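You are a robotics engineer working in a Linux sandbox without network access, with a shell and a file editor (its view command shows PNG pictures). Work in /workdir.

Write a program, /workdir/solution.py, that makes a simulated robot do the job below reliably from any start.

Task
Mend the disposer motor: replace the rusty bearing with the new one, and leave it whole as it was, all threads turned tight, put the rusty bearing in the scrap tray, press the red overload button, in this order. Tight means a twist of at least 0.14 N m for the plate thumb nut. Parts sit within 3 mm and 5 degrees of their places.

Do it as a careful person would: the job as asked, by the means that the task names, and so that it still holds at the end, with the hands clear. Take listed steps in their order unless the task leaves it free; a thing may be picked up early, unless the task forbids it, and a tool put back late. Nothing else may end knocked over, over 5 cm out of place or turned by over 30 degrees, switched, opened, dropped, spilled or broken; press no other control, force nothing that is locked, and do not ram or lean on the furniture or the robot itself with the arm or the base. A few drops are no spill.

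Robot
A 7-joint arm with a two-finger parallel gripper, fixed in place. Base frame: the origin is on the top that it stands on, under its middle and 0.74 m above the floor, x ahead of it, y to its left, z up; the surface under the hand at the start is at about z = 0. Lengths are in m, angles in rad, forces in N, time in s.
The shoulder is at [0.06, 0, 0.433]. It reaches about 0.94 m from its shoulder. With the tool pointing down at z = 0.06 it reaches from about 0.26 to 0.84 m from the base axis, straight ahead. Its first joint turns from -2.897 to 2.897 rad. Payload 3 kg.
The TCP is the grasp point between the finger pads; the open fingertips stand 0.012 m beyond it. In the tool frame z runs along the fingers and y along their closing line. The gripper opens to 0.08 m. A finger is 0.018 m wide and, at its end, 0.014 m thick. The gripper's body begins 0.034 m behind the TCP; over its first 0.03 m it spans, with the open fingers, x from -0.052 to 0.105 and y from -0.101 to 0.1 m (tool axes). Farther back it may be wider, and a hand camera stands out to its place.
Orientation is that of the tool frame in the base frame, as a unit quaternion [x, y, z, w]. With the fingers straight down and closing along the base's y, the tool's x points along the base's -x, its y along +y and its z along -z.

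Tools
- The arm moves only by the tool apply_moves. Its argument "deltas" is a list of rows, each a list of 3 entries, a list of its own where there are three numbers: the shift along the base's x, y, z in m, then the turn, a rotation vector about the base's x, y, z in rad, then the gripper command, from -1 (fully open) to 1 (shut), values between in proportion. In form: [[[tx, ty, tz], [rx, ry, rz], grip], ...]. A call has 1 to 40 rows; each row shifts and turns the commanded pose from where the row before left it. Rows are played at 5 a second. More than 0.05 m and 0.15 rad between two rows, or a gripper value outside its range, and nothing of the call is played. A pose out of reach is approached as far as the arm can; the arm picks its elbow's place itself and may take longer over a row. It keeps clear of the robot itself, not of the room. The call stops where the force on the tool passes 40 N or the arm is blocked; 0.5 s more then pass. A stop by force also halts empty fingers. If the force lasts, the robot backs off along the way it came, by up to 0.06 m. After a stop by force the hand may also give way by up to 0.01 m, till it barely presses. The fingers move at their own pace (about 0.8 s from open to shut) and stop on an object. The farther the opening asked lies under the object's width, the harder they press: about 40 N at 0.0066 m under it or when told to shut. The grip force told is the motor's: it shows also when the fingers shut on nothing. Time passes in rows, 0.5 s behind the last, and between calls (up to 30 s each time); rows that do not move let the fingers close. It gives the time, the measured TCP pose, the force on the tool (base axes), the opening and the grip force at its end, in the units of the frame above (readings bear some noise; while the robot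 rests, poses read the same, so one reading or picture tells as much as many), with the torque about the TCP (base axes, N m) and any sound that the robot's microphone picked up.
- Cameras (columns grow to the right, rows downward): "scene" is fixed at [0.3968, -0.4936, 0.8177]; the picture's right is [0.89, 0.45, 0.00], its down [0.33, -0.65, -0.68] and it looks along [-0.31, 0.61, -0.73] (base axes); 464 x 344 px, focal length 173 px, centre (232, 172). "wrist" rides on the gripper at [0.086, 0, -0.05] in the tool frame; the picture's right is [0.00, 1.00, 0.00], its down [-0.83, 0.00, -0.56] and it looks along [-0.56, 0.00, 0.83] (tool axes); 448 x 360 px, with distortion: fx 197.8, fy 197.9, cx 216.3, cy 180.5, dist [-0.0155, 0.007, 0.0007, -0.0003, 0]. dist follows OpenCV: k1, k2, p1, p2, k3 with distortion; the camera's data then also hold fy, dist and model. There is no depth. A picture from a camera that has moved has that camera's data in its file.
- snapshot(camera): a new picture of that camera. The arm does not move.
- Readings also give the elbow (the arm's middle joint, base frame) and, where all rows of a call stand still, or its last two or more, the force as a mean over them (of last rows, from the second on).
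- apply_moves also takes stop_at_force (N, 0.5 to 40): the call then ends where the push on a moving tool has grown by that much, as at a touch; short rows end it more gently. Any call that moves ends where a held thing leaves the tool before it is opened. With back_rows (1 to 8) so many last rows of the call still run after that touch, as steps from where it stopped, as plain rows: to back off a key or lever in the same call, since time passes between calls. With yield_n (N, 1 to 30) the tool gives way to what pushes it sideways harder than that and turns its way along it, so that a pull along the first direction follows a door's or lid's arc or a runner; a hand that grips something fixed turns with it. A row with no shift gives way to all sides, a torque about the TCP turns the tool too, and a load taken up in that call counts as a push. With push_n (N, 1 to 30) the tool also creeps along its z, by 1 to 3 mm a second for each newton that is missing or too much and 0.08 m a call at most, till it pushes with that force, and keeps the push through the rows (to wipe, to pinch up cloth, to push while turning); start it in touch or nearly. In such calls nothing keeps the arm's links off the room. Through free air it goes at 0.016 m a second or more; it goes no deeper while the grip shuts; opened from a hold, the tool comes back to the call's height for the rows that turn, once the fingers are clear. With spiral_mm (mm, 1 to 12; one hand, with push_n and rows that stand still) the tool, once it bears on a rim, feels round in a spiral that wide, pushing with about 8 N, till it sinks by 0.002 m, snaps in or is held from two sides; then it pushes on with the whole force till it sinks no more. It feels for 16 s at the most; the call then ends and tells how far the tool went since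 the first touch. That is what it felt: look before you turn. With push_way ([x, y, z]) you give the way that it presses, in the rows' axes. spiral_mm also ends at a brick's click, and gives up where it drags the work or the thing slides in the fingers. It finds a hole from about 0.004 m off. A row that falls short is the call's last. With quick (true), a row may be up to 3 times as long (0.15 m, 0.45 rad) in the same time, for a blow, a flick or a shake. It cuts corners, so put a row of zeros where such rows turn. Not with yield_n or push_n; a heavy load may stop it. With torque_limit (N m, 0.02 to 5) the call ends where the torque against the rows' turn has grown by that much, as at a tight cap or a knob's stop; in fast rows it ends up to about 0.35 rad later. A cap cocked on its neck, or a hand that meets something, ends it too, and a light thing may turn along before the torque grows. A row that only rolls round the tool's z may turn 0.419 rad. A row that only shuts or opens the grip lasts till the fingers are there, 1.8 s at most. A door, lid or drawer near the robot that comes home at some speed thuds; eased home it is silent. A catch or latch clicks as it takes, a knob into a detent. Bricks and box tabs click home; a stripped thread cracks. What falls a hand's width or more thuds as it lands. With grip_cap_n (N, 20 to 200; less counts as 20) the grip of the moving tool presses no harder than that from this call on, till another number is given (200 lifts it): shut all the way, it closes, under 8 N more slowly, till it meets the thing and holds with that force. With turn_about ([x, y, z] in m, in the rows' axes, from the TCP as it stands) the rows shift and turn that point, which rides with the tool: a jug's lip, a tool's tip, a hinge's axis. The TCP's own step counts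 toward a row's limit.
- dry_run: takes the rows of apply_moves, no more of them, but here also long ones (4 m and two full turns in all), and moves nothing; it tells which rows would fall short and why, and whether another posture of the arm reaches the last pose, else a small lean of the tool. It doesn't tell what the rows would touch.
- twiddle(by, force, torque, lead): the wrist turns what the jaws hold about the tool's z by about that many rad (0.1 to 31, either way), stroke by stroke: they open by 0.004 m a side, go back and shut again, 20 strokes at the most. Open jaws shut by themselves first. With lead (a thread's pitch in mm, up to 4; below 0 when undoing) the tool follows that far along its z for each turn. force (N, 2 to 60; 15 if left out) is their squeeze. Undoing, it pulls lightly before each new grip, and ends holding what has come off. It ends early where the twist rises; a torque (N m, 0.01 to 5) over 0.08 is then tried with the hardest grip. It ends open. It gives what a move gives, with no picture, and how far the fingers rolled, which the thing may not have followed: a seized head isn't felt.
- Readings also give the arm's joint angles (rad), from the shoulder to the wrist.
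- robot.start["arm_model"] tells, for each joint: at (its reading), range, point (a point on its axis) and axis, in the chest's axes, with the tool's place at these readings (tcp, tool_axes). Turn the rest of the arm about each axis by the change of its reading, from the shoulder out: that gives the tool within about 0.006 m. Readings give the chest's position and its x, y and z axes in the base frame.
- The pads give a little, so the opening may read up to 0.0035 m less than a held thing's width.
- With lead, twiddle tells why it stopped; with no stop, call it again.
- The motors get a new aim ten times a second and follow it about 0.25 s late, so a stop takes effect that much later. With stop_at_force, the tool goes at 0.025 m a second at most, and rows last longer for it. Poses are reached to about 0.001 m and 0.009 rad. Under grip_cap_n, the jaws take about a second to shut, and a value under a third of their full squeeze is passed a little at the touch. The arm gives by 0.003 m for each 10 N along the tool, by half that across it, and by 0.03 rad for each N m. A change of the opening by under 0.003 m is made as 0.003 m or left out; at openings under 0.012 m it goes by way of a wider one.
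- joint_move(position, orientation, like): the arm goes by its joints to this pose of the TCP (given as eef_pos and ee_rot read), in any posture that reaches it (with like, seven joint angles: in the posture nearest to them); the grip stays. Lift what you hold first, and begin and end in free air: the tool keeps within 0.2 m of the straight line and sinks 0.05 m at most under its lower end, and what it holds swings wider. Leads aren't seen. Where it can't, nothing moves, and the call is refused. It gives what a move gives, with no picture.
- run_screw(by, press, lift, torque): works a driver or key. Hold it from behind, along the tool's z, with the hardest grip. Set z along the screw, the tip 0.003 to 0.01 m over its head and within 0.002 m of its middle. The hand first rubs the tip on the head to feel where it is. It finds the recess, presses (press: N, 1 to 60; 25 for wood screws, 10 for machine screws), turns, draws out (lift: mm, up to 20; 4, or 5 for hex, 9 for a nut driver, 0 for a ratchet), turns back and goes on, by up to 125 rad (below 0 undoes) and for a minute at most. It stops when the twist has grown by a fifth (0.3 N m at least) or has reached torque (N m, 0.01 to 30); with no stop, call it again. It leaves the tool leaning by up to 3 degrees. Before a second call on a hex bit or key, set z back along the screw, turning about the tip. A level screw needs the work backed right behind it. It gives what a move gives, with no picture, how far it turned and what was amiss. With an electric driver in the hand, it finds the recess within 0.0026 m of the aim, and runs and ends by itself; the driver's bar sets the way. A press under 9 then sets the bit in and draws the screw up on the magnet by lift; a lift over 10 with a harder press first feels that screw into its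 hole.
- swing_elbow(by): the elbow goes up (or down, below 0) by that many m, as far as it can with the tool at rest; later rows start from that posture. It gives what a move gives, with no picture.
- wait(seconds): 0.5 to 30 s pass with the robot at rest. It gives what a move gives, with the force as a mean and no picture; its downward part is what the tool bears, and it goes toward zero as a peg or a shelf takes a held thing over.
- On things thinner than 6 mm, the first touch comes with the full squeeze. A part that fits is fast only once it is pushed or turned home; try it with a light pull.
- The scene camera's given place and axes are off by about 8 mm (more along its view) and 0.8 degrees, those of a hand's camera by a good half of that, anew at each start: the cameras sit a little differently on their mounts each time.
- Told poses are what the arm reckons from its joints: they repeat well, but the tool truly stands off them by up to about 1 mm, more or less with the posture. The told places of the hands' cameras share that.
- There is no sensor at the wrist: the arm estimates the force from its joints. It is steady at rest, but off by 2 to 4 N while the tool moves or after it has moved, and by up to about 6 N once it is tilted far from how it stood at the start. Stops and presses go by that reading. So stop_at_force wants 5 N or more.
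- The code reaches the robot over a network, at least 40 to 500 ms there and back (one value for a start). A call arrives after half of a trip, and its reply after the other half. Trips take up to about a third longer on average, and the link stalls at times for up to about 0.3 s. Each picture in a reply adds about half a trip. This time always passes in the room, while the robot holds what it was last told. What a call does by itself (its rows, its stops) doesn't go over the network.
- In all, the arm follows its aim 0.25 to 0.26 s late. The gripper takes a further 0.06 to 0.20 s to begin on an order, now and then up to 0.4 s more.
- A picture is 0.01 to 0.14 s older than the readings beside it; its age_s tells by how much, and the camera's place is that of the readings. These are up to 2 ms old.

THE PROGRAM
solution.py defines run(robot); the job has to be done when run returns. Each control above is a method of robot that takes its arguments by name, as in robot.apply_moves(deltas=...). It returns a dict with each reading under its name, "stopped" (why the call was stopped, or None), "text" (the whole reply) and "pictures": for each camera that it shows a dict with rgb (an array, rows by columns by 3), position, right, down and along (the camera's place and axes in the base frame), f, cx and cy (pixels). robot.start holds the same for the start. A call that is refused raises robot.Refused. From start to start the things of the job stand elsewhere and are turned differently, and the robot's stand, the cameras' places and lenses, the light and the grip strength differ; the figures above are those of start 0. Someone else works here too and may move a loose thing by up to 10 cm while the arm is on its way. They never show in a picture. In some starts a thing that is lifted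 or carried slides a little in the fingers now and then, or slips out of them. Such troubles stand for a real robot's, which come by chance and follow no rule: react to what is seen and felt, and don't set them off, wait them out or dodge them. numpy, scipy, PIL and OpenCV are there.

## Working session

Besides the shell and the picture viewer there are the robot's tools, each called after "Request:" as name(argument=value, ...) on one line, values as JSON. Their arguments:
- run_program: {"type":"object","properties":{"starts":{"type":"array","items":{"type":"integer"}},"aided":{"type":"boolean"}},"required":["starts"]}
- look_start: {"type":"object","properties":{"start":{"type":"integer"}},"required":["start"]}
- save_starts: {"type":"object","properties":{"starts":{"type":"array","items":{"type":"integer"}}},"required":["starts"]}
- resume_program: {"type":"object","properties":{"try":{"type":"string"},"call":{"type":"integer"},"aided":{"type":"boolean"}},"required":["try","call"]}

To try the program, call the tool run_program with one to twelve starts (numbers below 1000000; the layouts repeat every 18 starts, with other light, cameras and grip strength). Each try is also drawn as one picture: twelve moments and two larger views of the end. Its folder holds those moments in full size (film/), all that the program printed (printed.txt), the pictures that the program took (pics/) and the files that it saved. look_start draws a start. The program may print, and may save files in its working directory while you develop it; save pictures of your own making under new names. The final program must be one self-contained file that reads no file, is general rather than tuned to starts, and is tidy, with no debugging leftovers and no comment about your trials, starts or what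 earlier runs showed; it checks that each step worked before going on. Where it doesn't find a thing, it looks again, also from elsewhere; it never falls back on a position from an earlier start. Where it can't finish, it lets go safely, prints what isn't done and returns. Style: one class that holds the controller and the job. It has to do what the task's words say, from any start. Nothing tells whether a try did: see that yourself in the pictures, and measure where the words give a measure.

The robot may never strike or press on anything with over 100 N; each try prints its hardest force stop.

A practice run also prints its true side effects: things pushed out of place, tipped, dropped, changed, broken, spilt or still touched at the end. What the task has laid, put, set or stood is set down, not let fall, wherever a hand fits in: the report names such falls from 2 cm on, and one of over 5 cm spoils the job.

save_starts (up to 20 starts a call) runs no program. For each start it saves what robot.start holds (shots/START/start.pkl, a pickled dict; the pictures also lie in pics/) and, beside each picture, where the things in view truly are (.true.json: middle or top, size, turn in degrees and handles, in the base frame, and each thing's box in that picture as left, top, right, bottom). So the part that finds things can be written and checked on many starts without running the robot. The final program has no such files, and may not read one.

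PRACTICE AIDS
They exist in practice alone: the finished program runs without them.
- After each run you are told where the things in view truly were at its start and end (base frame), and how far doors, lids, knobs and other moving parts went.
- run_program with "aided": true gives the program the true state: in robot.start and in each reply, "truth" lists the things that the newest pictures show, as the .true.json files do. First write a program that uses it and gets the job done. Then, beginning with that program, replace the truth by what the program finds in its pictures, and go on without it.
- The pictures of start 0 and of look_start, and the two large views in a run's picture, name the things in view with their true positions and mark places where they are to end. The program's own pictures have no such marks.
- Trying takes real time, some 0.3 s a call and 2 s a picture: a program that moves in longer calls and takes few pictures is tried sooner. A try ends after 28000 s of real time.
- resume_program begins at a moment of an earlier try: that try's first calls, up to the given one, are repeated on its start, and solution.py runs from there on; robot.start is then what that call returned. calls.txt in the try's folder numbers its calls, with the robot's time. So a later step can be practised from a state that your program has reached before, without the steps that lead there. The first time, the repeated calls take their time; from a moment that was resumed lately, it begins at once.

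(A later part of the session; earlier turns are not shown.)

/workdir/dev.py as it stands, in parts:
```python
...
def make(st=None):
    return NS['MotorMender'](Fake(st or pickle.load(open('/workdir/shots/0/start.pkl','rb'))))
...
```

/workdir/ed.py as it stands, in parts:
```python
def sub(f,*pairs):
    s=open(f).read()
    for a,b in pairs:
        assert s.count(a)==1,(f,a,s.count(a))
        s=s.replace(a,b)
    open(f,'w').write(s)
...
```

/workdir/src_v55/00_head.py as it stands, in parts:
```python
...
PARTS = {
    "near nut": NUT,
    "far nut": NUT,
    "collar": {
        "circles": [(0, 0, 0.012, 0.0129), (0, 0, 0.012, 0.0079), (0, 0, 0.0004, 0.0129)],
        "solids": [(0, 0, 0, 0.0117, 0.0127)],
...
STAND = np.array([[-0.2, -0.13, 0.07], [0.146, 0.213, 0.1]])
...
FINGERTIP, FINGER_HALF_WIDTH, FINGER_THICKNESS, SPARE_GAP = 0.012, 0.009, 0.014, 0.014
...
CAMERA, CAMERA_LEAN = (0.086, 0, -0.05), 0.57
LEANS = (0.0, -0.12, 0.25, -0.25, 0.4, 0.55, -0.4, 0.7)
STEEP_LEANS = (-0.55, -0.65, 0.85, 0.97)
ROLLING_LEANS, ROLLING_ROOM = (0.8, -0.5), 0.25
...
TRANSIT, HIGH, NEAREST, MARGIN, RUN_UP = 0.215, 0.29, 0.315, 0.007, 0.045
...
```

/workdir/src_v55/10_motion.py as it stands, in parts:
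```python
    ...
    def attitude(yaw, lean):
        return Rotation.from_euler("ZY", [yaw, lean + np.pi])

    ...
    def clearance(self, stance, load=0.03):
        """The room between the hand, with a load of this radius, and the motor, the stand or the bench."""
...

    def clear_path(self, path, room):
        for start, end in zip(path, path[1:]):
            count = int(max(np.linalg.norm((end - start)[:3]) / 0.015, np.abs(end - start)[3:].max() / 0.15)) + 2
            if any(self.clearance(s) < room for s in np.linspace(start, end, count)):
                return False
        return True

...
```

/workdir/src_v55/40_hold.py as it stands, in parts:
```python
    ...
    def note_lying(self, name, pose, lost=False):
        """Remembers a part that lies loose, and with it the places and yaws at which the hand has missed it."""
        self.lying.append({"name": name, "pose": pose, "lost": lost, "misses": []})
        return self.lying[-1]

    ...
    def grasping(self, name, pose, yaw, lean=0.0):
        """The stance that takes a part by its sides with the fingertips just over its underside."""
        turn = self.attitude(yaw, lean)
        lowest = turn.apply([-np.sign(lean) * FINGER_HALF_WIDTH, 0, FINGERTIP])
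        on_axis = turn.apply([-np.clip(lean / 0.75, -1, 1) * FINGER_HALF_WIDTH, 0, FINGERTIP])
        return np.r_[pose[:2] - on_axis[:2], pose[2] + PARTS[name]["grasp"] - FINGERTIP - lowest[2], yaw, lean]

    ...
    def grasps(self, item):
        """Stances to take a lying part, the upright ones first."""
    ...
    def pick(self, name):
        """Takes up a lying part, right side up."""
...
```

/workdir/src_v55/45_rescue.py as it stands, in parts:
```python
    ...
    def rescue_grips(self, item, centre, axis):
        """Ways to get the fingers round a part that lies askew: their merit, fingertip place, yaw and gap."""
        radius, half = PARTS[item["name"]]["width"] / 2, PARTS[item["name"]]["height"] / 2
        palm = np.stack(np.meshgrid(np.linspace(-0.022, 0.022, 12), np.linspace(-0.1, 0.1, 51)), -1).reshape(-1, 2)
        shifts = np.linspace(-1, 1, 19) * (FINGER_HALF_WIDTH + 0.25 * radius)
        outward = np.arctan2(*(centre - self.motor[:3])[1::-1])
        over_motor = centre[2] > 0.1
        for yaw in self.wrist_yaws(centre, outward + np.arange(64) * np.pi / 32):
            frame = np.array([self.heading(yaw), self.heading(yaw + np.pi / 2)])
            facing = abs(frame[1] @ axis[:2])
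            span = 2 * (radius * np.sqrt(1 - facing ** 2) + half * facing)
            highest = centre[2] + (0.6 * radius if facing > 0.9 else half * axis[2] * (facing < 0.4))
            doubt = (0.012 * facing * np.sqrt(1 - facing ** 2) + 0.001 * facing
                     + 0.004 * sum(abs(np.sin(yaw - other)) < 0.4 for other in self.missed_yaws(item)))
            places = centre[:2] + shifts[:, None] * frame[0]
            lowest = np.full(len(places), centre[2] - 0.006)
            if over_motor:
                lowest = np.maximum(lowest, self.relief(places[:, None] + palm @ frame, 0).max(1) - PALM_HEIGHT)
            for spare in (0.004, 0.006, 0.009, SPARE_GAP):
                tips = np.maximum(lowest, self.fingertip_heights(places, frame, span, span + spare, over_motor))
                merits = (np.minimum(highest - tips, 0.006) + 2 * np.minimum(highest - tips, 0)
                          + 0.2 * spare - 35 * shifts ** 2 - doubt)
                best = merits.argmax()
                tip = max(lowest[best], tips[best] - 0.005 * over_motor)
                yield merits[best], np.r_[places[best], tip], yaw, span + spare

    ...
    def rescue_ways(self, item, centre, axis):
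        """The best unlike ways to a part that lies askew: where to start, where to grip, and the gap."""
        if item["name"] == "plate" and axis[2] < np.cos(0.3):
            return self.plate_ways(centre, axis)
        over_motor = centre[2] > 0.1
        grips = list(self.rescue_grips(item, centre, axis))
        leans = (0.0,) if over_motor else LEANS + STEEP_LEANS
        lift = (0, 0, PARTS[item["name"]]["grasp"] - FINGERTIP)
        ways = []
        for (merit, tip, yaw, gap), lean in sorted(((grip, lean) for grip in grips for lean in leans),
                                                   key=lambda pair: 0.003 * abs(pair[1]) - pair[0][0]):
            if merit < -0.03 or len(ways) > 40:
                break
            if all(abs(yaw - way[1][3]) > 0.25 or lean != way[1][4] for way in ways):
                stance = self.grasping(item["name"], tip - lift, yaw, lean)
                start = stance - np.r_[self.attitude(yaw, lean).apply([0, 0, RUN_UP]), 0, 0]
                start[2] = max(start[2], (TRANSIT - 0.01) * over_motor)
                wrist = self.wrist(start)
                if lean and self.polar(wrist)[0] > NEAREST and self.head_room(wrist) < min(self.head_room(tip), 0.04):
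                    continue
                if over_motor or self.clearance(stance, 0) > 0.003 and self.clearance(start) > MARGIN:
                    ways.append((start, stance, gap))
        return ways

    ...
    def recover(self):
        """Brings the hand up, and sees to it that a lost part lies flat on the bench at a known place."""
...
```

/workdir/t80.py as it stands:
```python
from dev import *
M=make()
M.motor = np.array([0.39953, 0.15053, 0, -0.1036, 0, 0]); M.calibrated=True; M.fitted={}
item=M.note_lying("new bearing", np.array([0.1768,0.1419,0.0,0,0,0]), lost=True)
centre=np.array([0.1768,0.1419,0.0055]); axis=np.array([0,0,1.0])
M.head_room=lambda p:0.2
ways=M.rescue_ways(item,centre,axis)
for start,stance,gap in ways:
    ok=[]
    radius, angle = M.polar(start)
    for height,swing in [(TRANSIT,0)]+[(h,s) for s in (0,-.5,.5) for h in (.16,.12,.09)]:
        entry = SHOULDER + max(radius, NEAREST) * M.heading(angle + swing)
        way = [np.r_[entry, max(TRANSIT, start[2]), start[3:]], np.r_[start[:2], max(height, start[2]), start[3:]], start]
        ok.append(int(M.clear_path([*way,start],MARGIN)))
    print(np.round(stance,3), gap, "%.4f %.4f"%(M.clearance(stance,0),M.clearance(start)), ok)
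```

```bash
cd /workdir && cat ed.py | head -30 && python3 - <<'EOF'
import re
p='/workdir/src/45_rescue.py'; s=open(p).read()
old=s[s.index('        over_motor = centre[2] > 0.1\n        grips = list('):s.index('                start = stance - np.r_[self.attitude(yaw, lean).apply([0, 0, RUN_UP]), 0, 0]')]
new='''        over_motor = centre[2] > 0.1
        lift = (0, 0, PARTS[item["name"]]["grasp"] - FINGERTIP)
        rated, ways = [], []
        for merit, tip, yaw, gap in self.rescue_grips(item, centre, axis):
            if merit > -0.03:
                for lean in (0.0,) if over_motor else LEANS + STEEP_LEANS:
                    stance = self.grasping(item["name"], tip - lift, yaw, lean)
                    rated.append((0.003 * abs(lean) + 0.02 * self.meets_stand(stance) - merit, tip, stance, gap))
        for _, tip, stance, gap in sorted(rated, key=lambda entry: entry[0]):
            yaw, lean = stance[3:]
            if len(ways) <= 40 and all(abs(yaw - way[1][3]) > 0.25 or lean != way[1][4] for way in ways):
'''
s=s.replace(old,new); open(p,'w').write(s)
p='/workdir/src/10_motion.py'; s=open(p).read()
s=s.replace('''    def clear_path(self, path, room):''','''    def meets_stand(self, stance):
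        """Whether the hand would touch the plate of the robot's stand."""
        points = self.attitude(*stance[3:]).apply(self.hand) + stance[:3]
        return ((points > STAND[0] - 0.001) & (points < STAND[1] + 0.001)).all(1).any()

    def clear_path(self, path, room):''')
open(p,'w').write(s)
p='/workdir/src/00_head.py'; s=open(p).read()
s=s.replace('STEEP_LEANS = (-0.55, -0.65, 0.85, 0.97)','STEEP_LEANS = (0.45, 0.5, 0.62, 0.85, 0.97, -0.47, -0.55, -0.65)')
open(p,'w').write(s)
EOF
grep -n "STEEP_LEANS" src/*.py; time python3 t80.py; diff <(cat src_v55/*.py) <(cat src/*.py)
```

```text
def sub(f,*pairs):
    s=open(f).read()
    for a,b in pairs:
        assert s.count(a)==1,(f,a,s.count(a))
        s=s.replace(a,b)
    open(f,'w').write(s)
def method(f,name,new):
    """replace a whole method (up to the next def/decorator/section line at class level)"""
    import re
    s=open(f).read()
    m=re.search(r'(    @\w+\n)?    def %s\('%name,s); assert m,(f,name)
    n=re.search(r'\n(    def |    @|    # ---|def )',s[m.end():])
    end=m.end()+n.start()+1 if n else len(s)
    s=s[:m.start()]+(new.strip('\n')+'\n\n' if new.strip() else '')+('\n' if n and n.group(1)=='def ' else '')+s[end:]
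    open(f,'w').write(s)
src/00_head.py:104:STEEP_LEANS = (0.45, 0.5, 0.62, 0.85, 0.97, -0.47, -0.55, -0.65)
src/45_rescue.py:93:                for lean in (0.0,) if over_motor else LEANS + STEEP_LEANS:
[0.177 0.142 0.012 3.18  0.   ] 0.049 0.0063 0.0088 [1, 1, 1, 1, 1, 0, 0, 1, 1, 1]
[ 0.177  0.142  0.012 -0.059  0.   ] 0.049 0.0063 0.0091 [1, 1, 1, 1, 1, 0, 0, 1, 1, 1]
[ 0.177  0.142  0.013  3.18  -0.12 ] 0.049 0.0063 0.0141 [1, 1, 1, 0, 1, 0, 0, 1, 1, 1]
[ 0.177  0.142  0.014  3.18  -0.25 ] 0.049 0.0063 0.0112 [1, 1, 0, 0, 1, 0, 0, 1, 1, 1]
[ 0.177  0.142  0.014  3.475 -0.25 ] 0.049 0.0063 0.0131 [1, 1, 1, 0, 1, 0, 0, 1, 1, 1]
[ 0.177  0.142  0.014 -0.256  0.25 ] 0.049 0.0063 0.0099 [1, 1, 1, 1, 1, 0, 0, 1, 1, 1]
[0.177 0.142 0.014 0.039 0.25 ] 0.049 0.0063 0.0329 [1, 1, 1, 1, 1, 0, 0, 1, 1, 1]
[0.177 0.142 0.014 0.333 0.25 ] 0.049 0.0063 0.0131 [1, 1, 1, 1, 1, 0, 0, 1, 1, 1]
[ 0.177  0.142  0.014  2.886 -0.25 ] 0.049 0.0063 0.0099 [1, 1, 0, 0, 1, 0, 0, 1, 1, 1]
[ 0.177  0.142  0.015  3.573 -0.4  ] 0.049 0.0063 0.0152 [1, 1, 1, 1, 1, 0, 0, 1, 1, 1]
[ 0.177  0.142  0.015 -0.354  0.4  ] 0.049 0.0063 0.0122 [1, 1, 1, 1, 1, 0, 0, 1, 1, 1]
[ 0.177  0.142  0.015 -0.059  0.4  ] 0.049 0.0063 0.0258 [1, 1, 1, 1, 1, 0, 0, 1, 1, 1]
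[0.177 0.142 0.015 0.235 0.4  ] 0.049 0.0063 0.0225 [1, 1, 1, 1, 1, 0, 0, 1, 1, 1]
[0.177 0.142 0.015 0.53  0.4  ] 0.049 0.0063 0.0119 [1, 1, 1, 1, 1, 0, 0, 1, 1, 1]
[ 0.177  0.142  0.015  2.788 -0.4  ] 0.049 0.0063 0.0122 [1, 1, 0, 0, 1, 0, 0, 1, 1, 1]
[ 0.177  0.142  0.015 -0.354  0.45 ] 0.049 0.0063 0.0112 [1, 1, 1, 1, 1, 0, 0, 1, 1, 1]
[ 0.177  0.142  0.015 -0.059  0.45 ] 0.049 0.0063 0.0162 [1, 1, 1, 1, 1, 0, 0, 1, 1, 1]
[0.177 0.142 0.015 0.235 0.45 ] 0.049 0.0063 0.0145 [1, 1, 1, 1, 1, 0, 0, 1, 1, 1]
[0.177 0.142 0.015 0.53  0.45 ] 0.049 0.0063 0.0140 [1, 1, 1, 1, 1, 0, 0, 1, 1, 1]
[ 0.177  0.142  0.015  3.573 -0.47 ] 0.049 0.0059 0.0085 [1, 1, 1, 1, 0, 0, 0, 1, 1, 1]
[ 0.177  0.142  0.015  2.689 -0.47 ] 0.049 0.0063 0.0079 [1, 1, 0, 0, 1, 0, 0, 1, 1, 1]
[0.177 0.142 0.015 0.628 0.5  ] 0.049 0.0063 0.0077 [1, 1, 1, 0, 1, 0, 0, 1, 1, 1]
104c104
< STEEP_LEANS = (-0.55, -0.65, 0.85, 0.97)
---
> STEEP_LEANS = (0.45, 0.5, 0.62, 0.85, 0.97, -0.47, -0.55, -0.65)
384a385,389
>     def meets_stand(self, stance):
>         """Whether the hand would touch the plate of the robot's stand."""
>         points = self.attitude(*stance[3:]).apply(self.hand) + stance[:3]
>         return ((points > STAND[0] - 0.001) & (points < STAND[1] + 0.001)).all(1).any()
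> 
1450,1451d1454
<         grips = list(self.rescue_grips(item, centre, axis))
<         leans = (0.0,) if over_motor else LEANS + STEEP_LEANS
1453,1459c1456,1464
<         ways = []
<         for (merit, tip, yaw, gap), lean in sorted(((grip, lean) for grip in grips for lean in leans),
<                                                    key=lambda pair: 0.003 * abs(pair[1]) - pair[0][0]):
<             if merit < -0.03 or len(ways) > 40:
<                 break
<             if all(abs(yaw - way[1][3]) > 0.25 or lean != way[1][4] for way in ways):
<                 stance = self.grasping(item["name"], tip - lift, yaw, lean)
---
>         rated, ways = [], []
>         for merit, tip, yaw, gap in self.rescue_grips(item, centre, axis):
>             if merit > -0.03:
>                 for lean in (0.0,) if over_motor else LEANS + STEEP_LEANS:
>                     stance = self.grasping(item["name"], tip - lift, yaw, lean)
>                     rated.append((0.003 * abs(lean) + 0.02 * self.meets_stand(stance) - merit, tip, stance, gap))
>         for _, tip, stance, gap in sorted(rated, key=lambda entry: entry[0]):
>             yaw, lean = stance[3:]
>             if len(ways) <= 40 and all(abs(yaw - way[1][3]) > 0.25 or lean != way[1][4] for way in ways):
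real	0m2.272s
user	0m2.404s
sys	0m0.060s
```

```bash
cd /workdir && python3 - <<'EOF'
from ed import *
sub('src/00_head.py',('STEEP_LEANS = (0.45, 0.5, 0.62, 0.85, 0.97, -0.47, -0.55, -0.65)','STEEP_LEANS = (-0.55, -0.65, 0.85, 0.97)'),
    ('LEANS = (0.0, -0.12, 0.25, -0.25, 0.4, 0.55, -0.4, 0.7)','LEANS = (0.0, -0.12, 0.25, -0.25, 0.4, 0.55, -0.4, 0.7, 0.48)'))
EOF
cat > t81.py <<'EOF'
from dev import *
M=make()
M.motor = np.array([0.39953, 0.15053, 0, -0.1036, 0, 0]); M.calibrated=True; M.fitted={}
M.head_room=lambda p:0.2
for z in (0.004,0):
  for x in (0.165,0.17,0.177,0.185,0.195):
    M.lying=[]
    item=M.note_lying("new bearing", np.array([x,0.1419,z,0,0,0]))
    g=[np.round(s[3:],2).tolist()+[round(M.clearance(s),4)] for s in M.grasps(item)]
    w=[np.round(s[3:],2).tolist() for _,s,_ in M.rescue_ways(item,np.array([x,0.1419,z+.0055]),np.array([0,0,1.])) if not M.meets_stand(s)]
    print(z,x,g,"| rescue",w[:8])
EOF
python3 t81.py; sed -n 1,12p runs/057_start136/log.txt | cut -c1-900; grep -n "def find_tray" -A32 src/30_find.py
```

```text
0.004 0.165 [] | rescue [[-0.06, 0.55]]
0.004 0.17 [] | rescue [[-0.16, 0.55], [0.14, 0.55]]
0.004 0.177 [[0.7, 0.7, np.float64(0.0095)]] | rescue [[3.67, -0.4], [0.04, 0.55]]
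0.004 0.185 [[3.4, -0.4, np.float64(0.0085)], [2.9, -0.4, np.float64(0.0089)], [3.3, -0.4, np.float64(0.0081)]] | rescue [[2.89, -0.12]]
0.004 0.195 [[3.1, -0.12, np.float64(0.0079)], [2.8, -0.25, np.float64(0.0083)], [3.5, -0.25, np.float64(0.0081)]] | rescue [[3.48, 0.0], [2.89, 0.0], [3.67, -0.25], [2.69, -0.25]]
0 0.165 [] | rescue []
0 0.17 [] | rescue []
0 0.177 [[0.7, 0.7, np.float64(0.0095)]] | rescue [[3.67, -0.4]]
0 0.185 [[3.4, -0.4, np.float64(0.0085)], [2.9, -0.4, np.float64(0.0089)], [3.3, -0.4, np.float64(0.0081)]] | rescue [[2.89, -0.12]]
0 0.195 [[3.1, -0.12, np.float64(0.0097)], [2.8, -0.25, np.float64(0.0083)], [3.5, -0.25, np.float64(0.0081)]] | rescue [[3.48, 0.0], [2.89, 0.0], [3.67, -0.25], [2.69, -0.25]]
[0.3004 0.1789 0.2892] [0.3004     0.1789     0.2892     0.64346731 0.57128202] [0.618, -0.157, 0.021, 2.62, 0.005, 1.248, -0.009] [('jammed disposer motor', [0.399, 0.15, 0.083]), ('new bearing', [0.176, 0.143, 0.01]), ('bronze collar', [0.535, -0.081, 0.006]), ('motor end plate', [0.583, 0.03, 0.01]), ('plate thumb nut', [0.478, -0.05, 0.006]), ('plate thumb nut', [0.408, -0.064, 0.006]), ('jam scrap', None), ('red overload button', [0.423, 0.095, 0.153]), ('spare bearing tray', [0.203, 0.156, 0.006]), ('blue work t-shirt', [0.352, 0.427, 0.04]), ('scrap tray', [0.629, 0.212, 0.011])]
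#1 apply t=459 n=3  p=[0.3004 0.1790 0.2891] f=[1.9,-0.3,1.1] tz=-0.28 gap=0.049 j=[0.6,-0.2,0.0,2.6,0.0,1.2,-0.0]
#2 apply t=464 n=22  p=[0.2602 0.2421 0.2593] f=[1.2,-0.1,0.8] tz=-0.12 gap=0.049 j=[1.2,-0.4,-0.4,3.0,-0.3,0.5,-2.3]
[0.2602 0.2421 0.2593] [0.26070261 0.24278275 0.26       3.38       0.        ] [1.19, -0.391, -0.389, 2.981, -0.283, 0.543, -2.304]
G 0.00 0.00 c=0.006 cramped=1 would fall short: row 4, 5, 6, 7, 8 (row 4: the arm would meet the robot's body; short by 0.025 m and 0.593 rad; no clear posture reaches the last pose from here; it does with the tool turned by [0.0, 0.524, 0.0] rad about the base axes)
G 0.00 0.20 c=0.006 cramped=1 would fall short: row 4, 5, 6, 7, 8 (row 4: the arm would meet the robot's body; short by 0.025 m and 0.559 rad; no clear posture reaches the last pose from here; it does with the tool turned by [-0.105, 0.506, 0.0] rad about the base axes)
G 0.00 0.40 c=0.006 cramped=1 would fall short: row 3, 4, 5, 6, 7 (row 3: the arm would meet the robot's body; short by 0.015 m and 0.332 rad; no clear posture reaches the last pose from here; it does with the tool turned by [-0.209, 0.489, 0.0] rad about the base axes)
G 0.00 0.60 c=0.006 cramped=1 would fall short: row 3, 4, 5, 6, 7 (row 3: the arm would meet the robot's body; short by 0.016 m and 0.297 rad; no clear posture reaches the last pose from here)
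G 0.00 0.80 c=0.006 cramped=1 would fall short: row 3, 4, 5, 6, 7 (row 3: the arm would meet the robot's body; short by 0.016 m and 0.279 rad; no clear posture reaches the last pose from here)
G 0.00 1.00 c=0.006 cramped=1 would fall short: row 3, 4, 5, 6 (row 3: the arm would meet the robot's body; short by 0.037 m and 0.628 rad; no clear posture reaches the last pose from here)
G 0.00 1.20 c=0.006 cramped=1 would fall short: row 3, 4, 5, 6 (row 3: the arm would meet the robot's body; short by 0.037 m and 0.559 rad; no clear posture reaches the last pose from here)
G 0.00 1.40 c=0.006 cramped=1 would fall short: row 3, 4, 5, 6 (row 3: the arm would meet the robot's body; short by 0.037 m and 0.506 rad; no clear posture reaches the last pose from here)
209:    def find_tray(self, views, colour, centre, radius):
210-        """Notes where the tray of this colour stands, from the view that shows it best; tells whether any does."""
211-        cell, boxes = 0.002, []
212-        for view in views:
213-            pixels, points = self.plan_view(view, centre, radius + 0.09, TRAY_RIMS[colour] - 0.004, cell)
214-            mask = (self.sample(self.tint(view, colour), pixels) > 0.5) & self.in_sight(view, pixels)
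215-            mask = cv2.morphologyEx(mask.astype(np.uint8), cv2.MORPH_OPEN, np.ones((3, 3)))
216-            for contour in cv2.findContours(mask, cv2.RETR_EXTERNAL, cv2.CHAIN_APPROX_SIMPLE)[0]:
217-                box = cv2.minAreaRect(contour)
218-                misfit = np.abs(np.sort(box[1]) * cell - TRAY_SIZE).max()
219-                if misfit < 0.025 and cv2.contourArea(contour) * cell ** 2 > 0.007:
220-                    boxes.append((misfit, points[0, 0, :2] + cv2.boxPoints(box) * cell))
221-        if boxes:
222-            corners = min(boxes, key=lambda pair: pair[0])[1]
223-            self.trays[colour] = {"middle": corners.mean(0), "sides": corners[[1, 3]] - corners[0],
224-                                  "rim": np.linspace(corners, np.roll(corners, 1, 0), 20).reshape(-1, 2)}
225-        return bool(boxes)
226-
227-    def map_bench(self, views):
228-        """Maps how far each place on the bench is from its edge and from the things on it."""
229-        cell = 0.004
230-        plain, covered, slopes = 0, 0, []
231-        for view in views:
232-            pixels, points = self.plan_view(view, self.motor, 0.56, 0.0, cell)
233-            origin = self.camera(view)[0]
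234-            seen = self.in_sight(view, pixels) & (np.linalg.norm(points - origin, axis=-1) < 0.75)
235-            seen &= ~self.behind_motor(view, points)
236-            lab = self.sample(view["lab"], pixels)
237-            odd = (np.hypot(lab[..., 1], lab[..., 2]) > 9) | (lab[..., 0] < 0.45 * np.median(lab[seen][:, 0]))
238-            gy, gx = np.gradient(cv2.GaussianBlur(lab[..., 0], (0, 0), 1.0))
239-            even = cv2.erode((seen & ~odd).astype(np.uint8), np.ones((9, 9))) > 0
240-            slopes.append(np.column_stack([points[even][:, :2], gx[even], gy[even]]))
241-            plain = plain | (seen & ~odd)
```

```bash
cd /workdir && sed -n '/def survey/,/def find_tray/p' src/30_find.py | head -120; sed -n '/def agreed_sighting/,/^    def [a-z_]*(self/p' src/*.py | head -40; grep -n "def sightings" -A26 src/*.py | cut -d- -f3- | head -40
```

```text
    def survey(self):
        """Finds the motor, the scrap tray, the new bearing and room to lay parts down."""
        views = [self.find_motor()]
        outward = self.heading(self.polar(self.motor)[1])
        views.append(self.look_down(self.motor[:2] + 0.14 * outward))
        views.append(self.look_down(self.motor[:2] - 0.24 * outward))
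        self.calibrate()
        self.find_tray(views, "red", self.motor, 0.5)
        self.lying = []
        spare = self.note_lying("new bearing", np.r_[self.motor[:2] - 0.24 * outward, 0, 0, 0, 0], lost=True)
        quality, pose = self.agreed_sighting(views, "new bearing", self.motor, 0.42)
        if quality > 0.5:
            spare["pose"] = pose
        else:
            self.search(spare)
        spare["pose"][2], spare["lost"] = TRAY_FLOOR, False
        self.map_bench(views)
        if not self.free_spots("plate"):
            raise RuntimeError("there is no room on the bench for the plate")

    def agreed_sighting(self, views, name, centre, radius):
        """The summed quality and the pose of the sighting on the bench that the views agree on best."""
        seen = [(quality, pose) for view in views
                for quality, pose in self.sightings(view, PARTS[name], centre, radius, count=10)
                if all(np.linalg.norm((pose[:3] - place)[:2]) > 0.012 for _, place in self.known_parts())]
        votes = [(sum(quality for quality, other in seen if np.linalg.norm((other - pose)[:2]) < 0.007), pose)
                 for _, pose in sorted(seen, key=lambda sighting: -sighting[0])]
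        return max(votes, key=lambda vote: vote[0], default=(0, np.zeros(6)))

    def motor_shape(self):
src/30_find.py:75:    def sightings(self, view, shape, centre, radius, floor=0.0, count=4):
        """Poses of the shape near the centre in a view, each with its quality, the best first."""
        keyed = shape.get("keyed", False)
        rough = 0.003 if self.calibrated and view["gap"] is not None else 0.012
        found = []
        for place in self.round_places(view, shape, centre, radius, floor, count):
            pose = np.r_[place, floor, 0, 0, 0]
            if keyed:
                pose = self.best_turn(view, shape, pose)
                pose = self.snap(view, shape, pose, (rough, rough, rough), rough / 3)
            pose, _, share = self.fit([view], shape, pose, [0.004, 0.004, rough, 0.05 * keyed, 0, 0])
            match = self.colour_match(view, shape, [pose])[0]
            shown = self.in_sight(view, self.project(view, self.placed(pose, self.outline(shape)[0]))).mean()
            if share > 0.35 and match > 0.25 and shown > 0.55 and (keyed or not self.behind_motor(view, pose[:3])):
                evenness = 1.0 if keyed else self.evenness(view, shape, pose)
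                found.append((share * min(1.0, match + 0.6) * min(1.0, evenness + 0.35), pose))
        return sorted(found, key=lambda item: -item[0])

    def agreed_sighting(self, views, name, centre, radius):
        """The summed quality and the pose of the sighting on the bench that the views agree on best."""
        seen = [(quality, pose) for view in views
                for quality, pose in self.sightings(view, PARTS[name], centre, radius, count=10)
                if all(np.linalg.norm((pose[:3] - place)[:2]) > 0.012 for _, place in self.known_parts())]
        votes = [(sum(quality for quality, other in seen if np.linalg.norm((other - pose)[:2]) < 0.007), pose)
                 for _, pose in sorted(seen, key=lambda sighting: -sighting[0])]
        return max(votes, key=lambda vote: vote[0], default=(0, np.zeros(6)))
```

```bash
cd /workdir && cat > e17.py <<'EOF'


def prepare(M):
    M.mount = np.array([-0.00088, 0.00113, -0.00832, -0.00252, 0.0066, -0.00307])
    M.motor = np.array([0.39953, 0.15053, 0, -0.1036, 0, 0]); M.calibrated = True; M.fitted = {}
    for n, p in (("collar", (0.535, -0.081)), ("plate", (0.583, 0.03)), ("near nut", (0.478, -0.05)), ("far nut", (0.408, -0.064)), ("rusty bearing", (0.679, 0.103))):
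        M.note_lying(n, np.r_[p, 0, 0.9 * (n == "plate"), 0, 0])
    pts = np.stack(np.meshgrid(np.arange(0.1, 0.75, 0.004), np.arange(-0.25, 0.35, 0.004)), -1).reshape(-1, 2)
    room = np.minimum(np.linalg.norm(pts - (0.203, 0.156), axis=1) - 0.09, np.linalg.norm(pts - (0.629, 0.212), axis=1) - 0.09)
    M.bench = {"points": pts, "room": room, "inside": 0.2 + 0 * room, "head room": 0.3 + 0 * room, "elbow room": 0.3 + 0 * room}


def experiment(M):
    prepare(M)
    M.note_lying("new bearing", np.array([0.1768, 0.1419, 0.004, 0, 0, 0]), lost=True)
    for _ in range(3):
        try:
            M.recover()
            M.pick("new bearing")
            print("picked")
            break
        except RuntimeError as e:
            print(e)
EOF
grep -n 'self.bench = ' -A4 src/30_find.py; grep -n 'self.bench\[' src/*.py | cut -c1-150; ./build.sh dev e17.py
```

```text
259:        self.bench = {"points": points[kept].reshape(-1, 2), "room": room[kept].ravel(),
260-                      "elbow room": elbow_room[kept].ravel(), "inside": inside[kept].ravel(),
261-                      "head room": np.minimum(elbow_room, walled)[kept].ravel()}
262-
263-    @staticmethod
src/30_find.py:285:        return self.bench["head room"][np.linalg.norm(self.bench["points"] - point[:2], axis=1).argmin()]
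src/30_find.py:289:        points = self.bench["points"]
src/30_find.py:294:        room = np.minimum(self.bench["room"], self.bench["inside"] - 0.005) - half
src/30_find.py:296:                - 0.7 * np.minimum(self.bench["inside"] - half, 0.07)
src/30_find.py:297:                - np.minimum(self.bench["elbow room"], 0.2) - 2 * np.minimum(sideways, 0.14))
src/30_find.py:306:        usable = (room > 0.006) & (reach > 0.3) & (reach < 0.72) & (away > 0.19) & (self.bench["elbow room"] > 0.11)
src/40_hold.py:176:            self.bench["room"] = np.minimum(self.bench["room"],
src/40_hold.py:177:                                            np.linalg.norm(self.bench["points"] - place[:2], axis=1))
src/45_rescue.py:171:        points = self.bench["points"]
src/45_rescue.py:173:        room = np.minimum(self.bench["room"], self.bench["inside"] - 0.005)
src/45_rescue.py:177:        merit = (np.minimum(away, 0.33) + np.minimum(self.bench["elbow room"], 0.3)
1926 solution.py
```

Request:
resume_program(try="056_start136", call=268, aided=true)

```text
start 136: the program ran to its end; ended at 542 s after 59 calls; force stops 0; side effects: jam bearing is still touched; picture: runs/058_start136/film.png
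truly, at the start (base frame, m): jammed disposer motor middle [0.399, 0.15, 0.083], turned -6.0 degrees; new bearing middle [0.204, 0.156, 0.01], turned -4.0 degrees; motor end plate middle [0.399, 0.15, 0.16], turned -6.0 degrees; plate thumb nut middle [0.467, 0.143, 0.16], turned -6.0 degrees; jam scrap top [0.629, 0.212, 0.004], turned -47.0 degrees; red overload button middle [0.423, 0.095, 0.153], slid to -0.0 (shut 0.0, open 0.004)
truly, at the end (base frame, m): jammed disposer motor middle [0.399, 0.15, 0.083], turned -6.0 degrees; new bearing middle [0.496, 0.346, 0.202], turned 82.0 degrees; bronze collar middle [0.535, -0.081, 0.006], turned -80.0 degrees; motor end plate middle [0.583, 0.03, 0.01], turned 52.0 degrees; plate thumb nut middle [0.478, -0.05, 0.006], turned -148.0 degrees; plate thumb nut middle [0.408, -0.064, 0.006], turned -119.0 degrees; rusty bearing middle [0.679, 0.103, 0.006], turned -63.0 degrees; jam scrap top [0.629, 0.212, 0.004], turned -47.0 degrees; blue work t-shirt middle [0.352, 0.427, 0.04], its own corners (two of the hem, then the upper outer ends) [[0.342, 0.31, 0.002], [0.333, 0.438, 0.002], [0.461, 0.323, 0.003], [0.281, 0.354, 0.001]], the middle of its top edge [0.376, 0.56, 0.006], 13% lying open; scrap tray middle [0.629, 0.212, 0.011], turned -47.0 degrees; disposer motor leaflet middle [0.723, 0.464, 0.133], turned -8.0 degrees; spare bearing tray middle [0.203, 0.156, 0.006], turned -4.0 degrees
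truly, parts that move: red overload button slides from 0 (shut) to 4 (open) mm: -0 at the start, -0 to -0 on the way, -0 at the end
the hand finds no way down to the place
picked
```

```bash
cd /workdir && grep -av " dry " runs/058_start136/log.txt | cut -c1-230 | head -150; grep -ac " dry " runs/058_start136/log.txt
```

```text
> search {name:new bearing,pose:[0.1768 0.1419 0.0040 0.0000 0.0000 0.0000],lost:True,misses:()}
 #1 apply t=459 n=3  p=[0.3005 0.1791 0.2890] f=[1.9,-0.3,1.2] tz=-0.26 gap=0.08 j=[0.6,-0.2,0.0,2.6,0.0,1.2,-0.0]
 #2 apply t=461 n=7  p=[0.2200 0.2530 0.2497] f=[1.9,-1.2,0.9] tz=-0.29 gap=0.08 j=[0.8,-0.1,0.2,2.6,0.0,1.1,-0.0]
 #3 snap ('disposer motor', [0.399, 0.15, 0.083], -6.0) ('new bearing', [0.176, 0.143, 0.01], -1.0) ('bronze collar', [0.535, -0.081, 0.006], -80.0) ('otor end plate', [0.583, 0.03, 0.01], 52.0) ('late thumb nut', [0.478, -0.05, 0
 #4 apply t=463 n=7  p=[0.2898 0.1926 0.2498] f=[1.4,-0.1,0.9] tz=-0.12 gap=0.08 j=[0.6,-0.1,0.1,2.6,0.0,1.1,0.0]
 #5 snap ('disposer motor', [0.399, 0.15, 0.083], -6.0) ('new bearing', [0.176, 0.143, 0.01], -1.0) ('bronze collar', [0.535, -0.081, 0.006], -80.0) ('otor end plate', [0.583, 0.03, 0.01], 52.0) ('late thumb nut', [0.478, -0.05, 0
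 #6 apply t=464 n=2  p=[0.3119 0.1625 0.2496] f=[2.1,-0.1,1.4] tz=-0.31 gap=0.08 j=[0.6,-0.1,0.0,2.6,-0.0,1.1,0.0]
 #7 snap ('disposer motor', [0.399, 0.15, 0.083], -6.0) ('new bearing', [0.176, 0.143, 0.01], -1.0) ('bronze collar', [0.535, -0.081, 0.006], -80.0) ('otor end plate', [0.583, 0.03, 0.01], 52.0) ('late thumb nut', [0.478, -0.05, 0
 sightings view3 ((0.971,[0.1768 0.1419 0.0009 0.0000 0.0000 0.0000]),(0.1725,[0.1521 0.1221 0.0004 0.0000 0.0000 0.0000]))
 sightings view5 ((0.942,[0.1762 0.1424 0.0008 0.0000 0.0000 0.0000]))
 sightings view7 ((0.9275,[0.1760 0.1428 0.0009 0.0000 0.0000 0.0000]),(0.2147,[0.1530 0.1206 0.0002 0.0000 0.0000 0.0000]))
 < agreed_sighting (2.841,[0.1768 0.1419 0.0009 0.0000 0.0000 0.0000])
< search ([0.1768 0.1419 0.0055],[0.0000 0.0000 1.0000])
> take_up {name:new bearing,pose:[0.1768 0.1419 0.0000 0.0000 0.0000 0.0000],lost:False,misses:()}
 #8 apply t=467 n=3  p=[0.3117 0.1627 0.2495] f=[2.1,-0.1,1.4] tz=-0.30 gap=0.049 j=[0.6,-0.1,0.0,2.6,-0.0,1.1,0.0]
 !! go_down RuntimeError('the hand finds no way down to the place')
 !! take_up RuntimeError('the hand finds no way down to the place')
> search {name:new bearing,pose:[0.1768 0.1419 0.0000 0.0000 0.0000 0.0000],lost:True,misses:(([0.1768 0.1419 0.0055],0.5745))}
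 #9 apply t=468 n=3  p=[0.3118 0.1627 0.2495] f=[2.1,-0.1,1.4] tz=-0.30 gap=0.08 j=[0.6,-0.1,0.0,2.6,-0.0,1.1,0.0]
 #10 apply t=470 n=7  p=[0.2201 0.2531 0.2494] f=[2.5,-1.8,0.7] tz=-0.36 gap=0.08 j=[0.8,-0.1,0.2,2.6,0.0,1.1,-0.0]
 #11 snap ('disposer motor', [0.399, 0.15, 0.083], -6.0) ('new bearing', [0.176, 0.143, 0.01], -1.0) ('bronze collar', [0.535, -0.081, 0.006], -80.0) ('otor end plate', [0.583, 0.03, 0.01], 52.0) ('late thumb nut', [0.478, -0.05, 
 #12 apply t=472 n=7  p=[0.2899 0.1920 0.2497] f=[1.5,-0.7,1.2] tz=-0.34 gap=0.08 j=[0.6,-0.1,0.1,2.6,0.0,1.1,-0.0]
 #13 snap ('disposer motor', [0.399, 0.15, 0.083], -6.0) ('new bearing', [0.176, 0.143, 0.01], -1.0) ('bronze collar', [0.535, -0.081, 0.006], -80.0) ('otor end plate', [0.583, 0.03, 0.01], 52.0) ('late thumb nut', [0.478, -0.05, 
 #14 apply t=474 n=2  p=[0.3115 0.1633 0.2498] f=[2.6,-0.5,0.6] tz=-0.20 gap=0.08 j=[0.6,-0.1,0.0,2.6,0.0,1.1,0.0]
 #15 snap ('disposer motor', [0.399, 0.15, 0.083], -6.0) ('new bearing', [0.176, 0.143, 0.01], -1.0) ('bronze collar', [0.535, -0.081, 0.006], -80.0) ('otor end plate', [0.583, 0.03, 0.01], 52.0) ('late thumb nut', [0.478, -0.05, 
 sightings view11 ((0.9952,[0.1769 0.1420 0.0006 0.0000 0.0000 0.0000]),(0.1862,[0.1521 0.1223 0.0004 0.0000 0.0000 0.0000]))
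 sightings view13 ((0.9517,[0.1760 0.1425 0.0008 0.0000 0.0000 0.0000]))
 sightings view15 ((0.9565,[0.1760 0.1427 0.0011 0.0000 0.0000 0.0000]),(0.2021,[0.1530 0.1207 -0.0001 0.0000 0.0000 0.0000]))
 < agreed_sighting (2.903,[0.1769 0.1420 0.0006 0.0000 0.0000 0.0000])
< search ([0.1769 0.1420 0.0055],[0.0000 0.0000 1.0000])
> rescue {name:new bearing,pose:[0.1769 0.1420 0.0000 0.0000 0.0000 0.0000],lost:True,misses:(([0.1768 0.1419 0.0055],0.5745))} [0.1769 0.1420 0.0055] [0.0000 0.0000 1.0000]
 #16 apply t=477 n=3  p=[0.3115 0.1629 0.2497] f=[2.6,-0.5,0.4] tz=-0.21 gap=0.049 j=[0.6,-0.1,0.0,2.6,0.0,1.1,0.0]
 #18 apply t=479 n=5  p=[0.2793 0.2263 0.2147] f=[1.3,-0.6,0.0] tz=-0.10 gap=0.049 j=[0.6,-0.0,0.1,2.7,0.4,0.9,0.4]
 #20 apply t=488 n=7 {'stop_at_force': 15} p=[0.1978 0.1429 0.0655] f=[1.5,-0.6,0.8] tz=-0.22 gap=0.049 j=[0.6,0.5,0.2,2.9,0.9,0.3,-0.2]
 < go_down [0.1981 0.1428 0.0662 0.0383 0.4800]
 #21 apply t=489 n=3  p=[0.1978 0.1429 0.0655] f=[1.5,-0.7,0.8] tz=-0.21 gap=0.049 j=[0.6,0.5,0.2,2.9,0.9,0.3,-0.2]
 #22 snap ('disposer motor', [0.399, 0.15, 0.083], -6.0) ('new bearing', [0.176, 0.143, 0.01], -1.0) ('bronze collar', [0.535, -0.081, 0.006], -80.0) ('otor end plate', [0.583, 0.03, 0.01], 52.0) ('late thumb nut', [0.478, -0.05, 
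 sightings view22 ((0.93,[0.1771 0.1430 0.0034 0.0000 0.0000 0.0000]))
 #23 apply t=490 n=2  p=[0.1983 0.1439 0.0657] f=[1.2,-0.8,0.9] tz=-0.23 gap=0.049 j=[0.6,0.5,0.2,2.9,0.9,0.3,-0.2]
 #24 apply t=491 n=2  p=[0.1981 0.1438 0.0657] f=[1.3,-1.0,0.6] tz=-0.24 gap=0.049 j=[0.5,0.5,0.2,2.9,0.9,0.3,-0.2]
 #25 apply t=495 n=17 {'stop_at_force': 8} p=[0.1779 0.1441 0.0263] f=[1.3,-0.1,0.8] tz=-0.17 gap=0.049 j=[0.4,0.7,0.4,2.8,1.0,0.1,-0.3]
 #26 apply t=497 n=4  p=[0.1775 0.1439 0.0262] f=[1.7,0.1,0.2] tz=-0.22 gap=0.0335 j=[0.4,0.7,0.4,2.8,1.0,0.1,-0.3]
 #27 apply t=500 n=13 {'stop_at_force': 15} p=[0.1978 0.1450 0.0655] f=[2.1,-0.1,-0.9] tz=-0.30 gap=0.0335 j=[0.6,0.5,0.2,2.9,0.9,0.3,-0.2]
 #28 apply t=503 n=13  p=[0.2787 0.2277 0.2147] f=[1.3,-0.5,-0.1] tz=-0.37 gap=0.0335 j=[0.6,-0.0,0.1,2.7,0.4,0.9,0.3]
> lay_flat
 #29 apply t=504 n=2  p=[0.2788 0.2277 0.2142] f=[1.5,-0.8,0.0] tz=-0.27 gap=0.0335 j=[0.6,-0.0,0.1,2.7,0.4,0.9,0.3]
 #31 apply t=508 n=16  p=[0.4961 0.3479 0.2143] f=[-0.1,-0.6,-0.3] tz=-0.08 gap=0.0335 j=[0.7,0.5,0.1,1.9,-0.4,1.2,-0.5]
 #33 apply t=511 n=9  p=[0.4964 0.3481 0.0397] f=[1.9,-1.5,1.3] tz=-0.18 gap=0.0335 j=[0.7,0.9,0.0,1.7,-0.5,0.9,-0.4]
 < go_down [0.4960 0.3460 0.0304 1.5000 0.5000]
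 #34 apply t=513 n=15 {'stop_at_force': 7} p=[0.4967 0.3478 0.0222] f=[0.5,0.0,0.8] tz=-0.02 gap=0.0335 j=[0.7,1.0,0.0,1.7,-0.5,0.9,-0.4] stopped in row 8: the force on the tool changed by as much as was asked; the commanded pose 
 #35 apply t=514 n=3  p=[0.4967 0.3478 0.0223] f=[0.5,0.2,0.1] tz=-0.03 gap=0.0476 j=[0.7,1.0,0.0,1.7,-0.5,0.9,-0.4]
 #36 apply t=517 n=9  p=[0.4952 0.3462 0.2150] f=[1.6,-1.0,0.0] tz=-0.16 gap=0.0476 j=[0.7,0.5,0.1,1.9,-0.4,1.2,-0.5]
> search {name:new bearing,pose:[0.4967 0.3478 0.0223 0.0000 0.0000 0.0000],lost:True,misses:()}
 #37 apply t=518 n=3  p=[0.4952 0.3462 0.2150] f=[1.5,-1.0,-0.1] tz=-0.17 gap=0.0796 j=[0.7,0.5,0.1,1.9,-0.4,1.2,-0.5]
 #38 apply t=520 n=7  p=[0.4755 0.3809 0.2495] f=[2.7,-0.8,-0.2] tz=-0.21 gap=0.0796 j=[0.7,0.6,0.1,1.6,-0.0,1.5,0.0]
 #39 snap ('disposer motor', [0.399, 0.15, 0.083], -6.0) ('new bearing', [0.496, 0.348, 0.006], 83.0) ('bronze collar', [0.535, -0.081, 0.006], -80.0) ('otor end plate', [0.583, 0.03, 0.01], 52.0) ('late thumb nut', [0.478, -0.05,
 #40 apply t=522 n=4  p=[0.5609 0.3644 0.2492] f=[0.8,0.1,0.2] tz=-0.17 gap=0.0796 j=[0.6,0.8,0.0,1.3,-0.0,1.6,0.0]
 #41 snap ('disposer motor', [0.399, 0.15, 0.083], -6.0) ('new bearing', [0.496, 0.348, 0.006], 83.0) ('bronze collar', [0.535, -0.081, 0.006], -80.0) ('otor end plate', [0.583, 0.03, 0.01], 52.0) ('late thumb nut', [0.478, -0.05,
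 #42 apply t=523 n=4  p=[0.5155 0.2956 0.2493] f=[2.2,0.0,1.1] tz=-0.32 gap=0.0796 j=[0.6,0.6,0.0,1.7,-0.0,1.4,0.0]
 #43 snap ('disposer motor', [0.399, 0.15, 0.083], -6.0) ('new bearing', [0.496, 0.348, 0.006], 83.0) ('bronze collar', [0.535, -0.081, 0.006], -80.0) ('otor end plate', [0.583, 0.03, 0.01], 52.0) ('late thumb nut', [0.478, -0.05,
 sightings view39 ((1,[0.4972 0.3477 0.0006 0.0000 0.0000 0.0000]))
 sightings view41 ((1,[0.4966 0.3475 0.0010 0.0000 0.0000 0.0000]))
 sightings view43 ((0.7053,[0.4969 0.3480 -0.0015 0.0000 0.0000 0.0000]))
 < agreed_sighting (2.705,[0.4972 0.3477 0.0006 0.0000 0.0000 0.0000])
< search ([0.4972 0.3477 0.0055],[0.0000 0.0000 1.0000])
> take_up {name:new bearing,pose:[0.4972 0.3477 0.0000 0.0000 0.0000 0.0000],lost:False,misses:()}
 #44 apply t=525 n=3  p=[0.5154 0.2959 0.2491] f=[2.2,-0.1,1.1] tz=-0.31 gap=0.0486 j=[0.6,0.6,0.0,1.7,-0.0,1.4,0.0]
 #46 apply t=528 n=9  p=[0.4973 0.3480 0.2143] f=[0.4,0.9,0.7] tz=-0.02 gap=0.0486 j=[0.5,0.4,0.2,2.2,-0.1,0.6,-0.7]
 #48 apply t=530 n=6  p=[0.4971 0.3483 0.0783] f=[0.1,0.0,-0.6] tz=-0.13 gap=0.0486 j=[0.6,0.7,0.1,2.1,-0.2,0.3,-0.7]
 < go_down [0.4972 0.3477 0.0138 1.5000 0.0000]
 #49 snap ('disposer motor', [0.399, 0.15, 0.083], -6.0) ('new bearing', [0.496, 0.348, 0.006], 83.0) ('bronze collar', [0.535, -0.081, 0.006], -80.0) ('otor end plate', [0.583, 0.03, 0.01], 52.0) ('late thumb nut', [0.478, -0.05,
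 sightings view49 ((0.8547,[0.4971 0.3480 -0.0003 0.0000 0.0000 0.0000]))
 > close_on {name:new bearing,pose:[0.4971 0.3480 0.0000 0.0000 0.0000 0.0000],lost:False,misses:()} view49 1.5 0
  fit (view49) d= [-0.0, -0.0, -0.2, 0.0, 0.0, 0.0] 0.86
  #50 apply t=531 n=3  p=[0.4969 0.3477 0.0385] f=[-0.4,0.1,-0.3] tz=-0.06 gap=0.0486 j=[0.6,0.8,0.1,2.0,-0.2,0.3,-0.7]
  #51 snap ('disposer motor', [0.399, 0.15, 0.083], -6.0) ('new bearing', [0.496, 0.348, 0.006], 83.0) ('bronze collar', [0.535, -0.081, 0.006], -80.0) ('otor end plate', [0.583, 0.03, 0.01], 52.0) ('late thumb nut', [0.478, -0.05
  fit (view49,view51) d= [-0.1, -0.1, 0.3, 0.0, 0.0, 0.0] 0.87
  #52 apply t=532 n=2  p=[0.4973 0.3481 0.0340] f=[0.2,0.5,0.1] tz=-0.08 gap=0.0486 j=[0.6,0.8,0.1,2.0,-0.2,0.3,-0.7]
  #53 apply t=534 n=8 {'stop_at_force': 8} p=[0.4969 0.3485 0.0152] f=[-0.4,-0.4,5.9] tz=0.03 gap=0.0487 j=[0.6,0.9,0.1,2.0,-0.2,0.3,-0.7]
  #54 apply t=535 n=2  p=[0.4971 0.3483 0.0150] f=[-0.7,0.4,7.4] tz=-0.07 gap=0.0488 j=[0.6,0.9,0.1,2.0,-0.2,0.3,-0.7]
  #55 apply t=536 n=2  p=[0.4971 0.3483 0.0150] f=[-0.8,0.3,7.7] tz=-0.06 gap=0.0488 j=[0.6,0.9,0.1,2.0,-0.2,0.3,-0.7]
  #56 apply t=537 n=2  p=[0.4972 0.3483 0.0149] f=[-0.8,0.0,10.1] tz=-0.08 gap=0.0488 j=[0.6,0.9,0.1,2.0,-0.2,0.3,-0.7]
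  #57 apply t=539 n=4  p=[0.4966 0.3484 0.0150] f=[-2.2,1.5,10.0] tz=-0.14 gap=0.034 j=[0.6,0.9,0.1,2.0,-0.2,0.3,-0.7]
  #58 snap ('disposer motor', [0.399, 0.15, 0.083], -6.0) ('new bearing', [0.496, 0.348, 0.006], 82.0) ('bronze collar', [0.535, -0.081, 0.006], -80.0) ('otor end plate', [0.583, 0.03, 0.01], 52.0) ('late thumb nut', [0.478, -0.05
  fit (view58) d= [0.0, -0.3, -0.0, 0.0, -0.6, -0.0] 0.85
  < check_hold True [ 0.8 -0.5 14.9] [-0.005 -0.001]
 #59 apply t=542 n=12  p=[0.4966 0.3467 0.2110] f=[-0.1,0.8,-0.5] tz=-0.13 gap=0.0339 j=[0.5,0.4,0.2,2.2,-0.1,0.6,-0.7]
mount [-0.0009 0.0011 -0.0083 -0.0025 0.0066 -0.0031]
6
```

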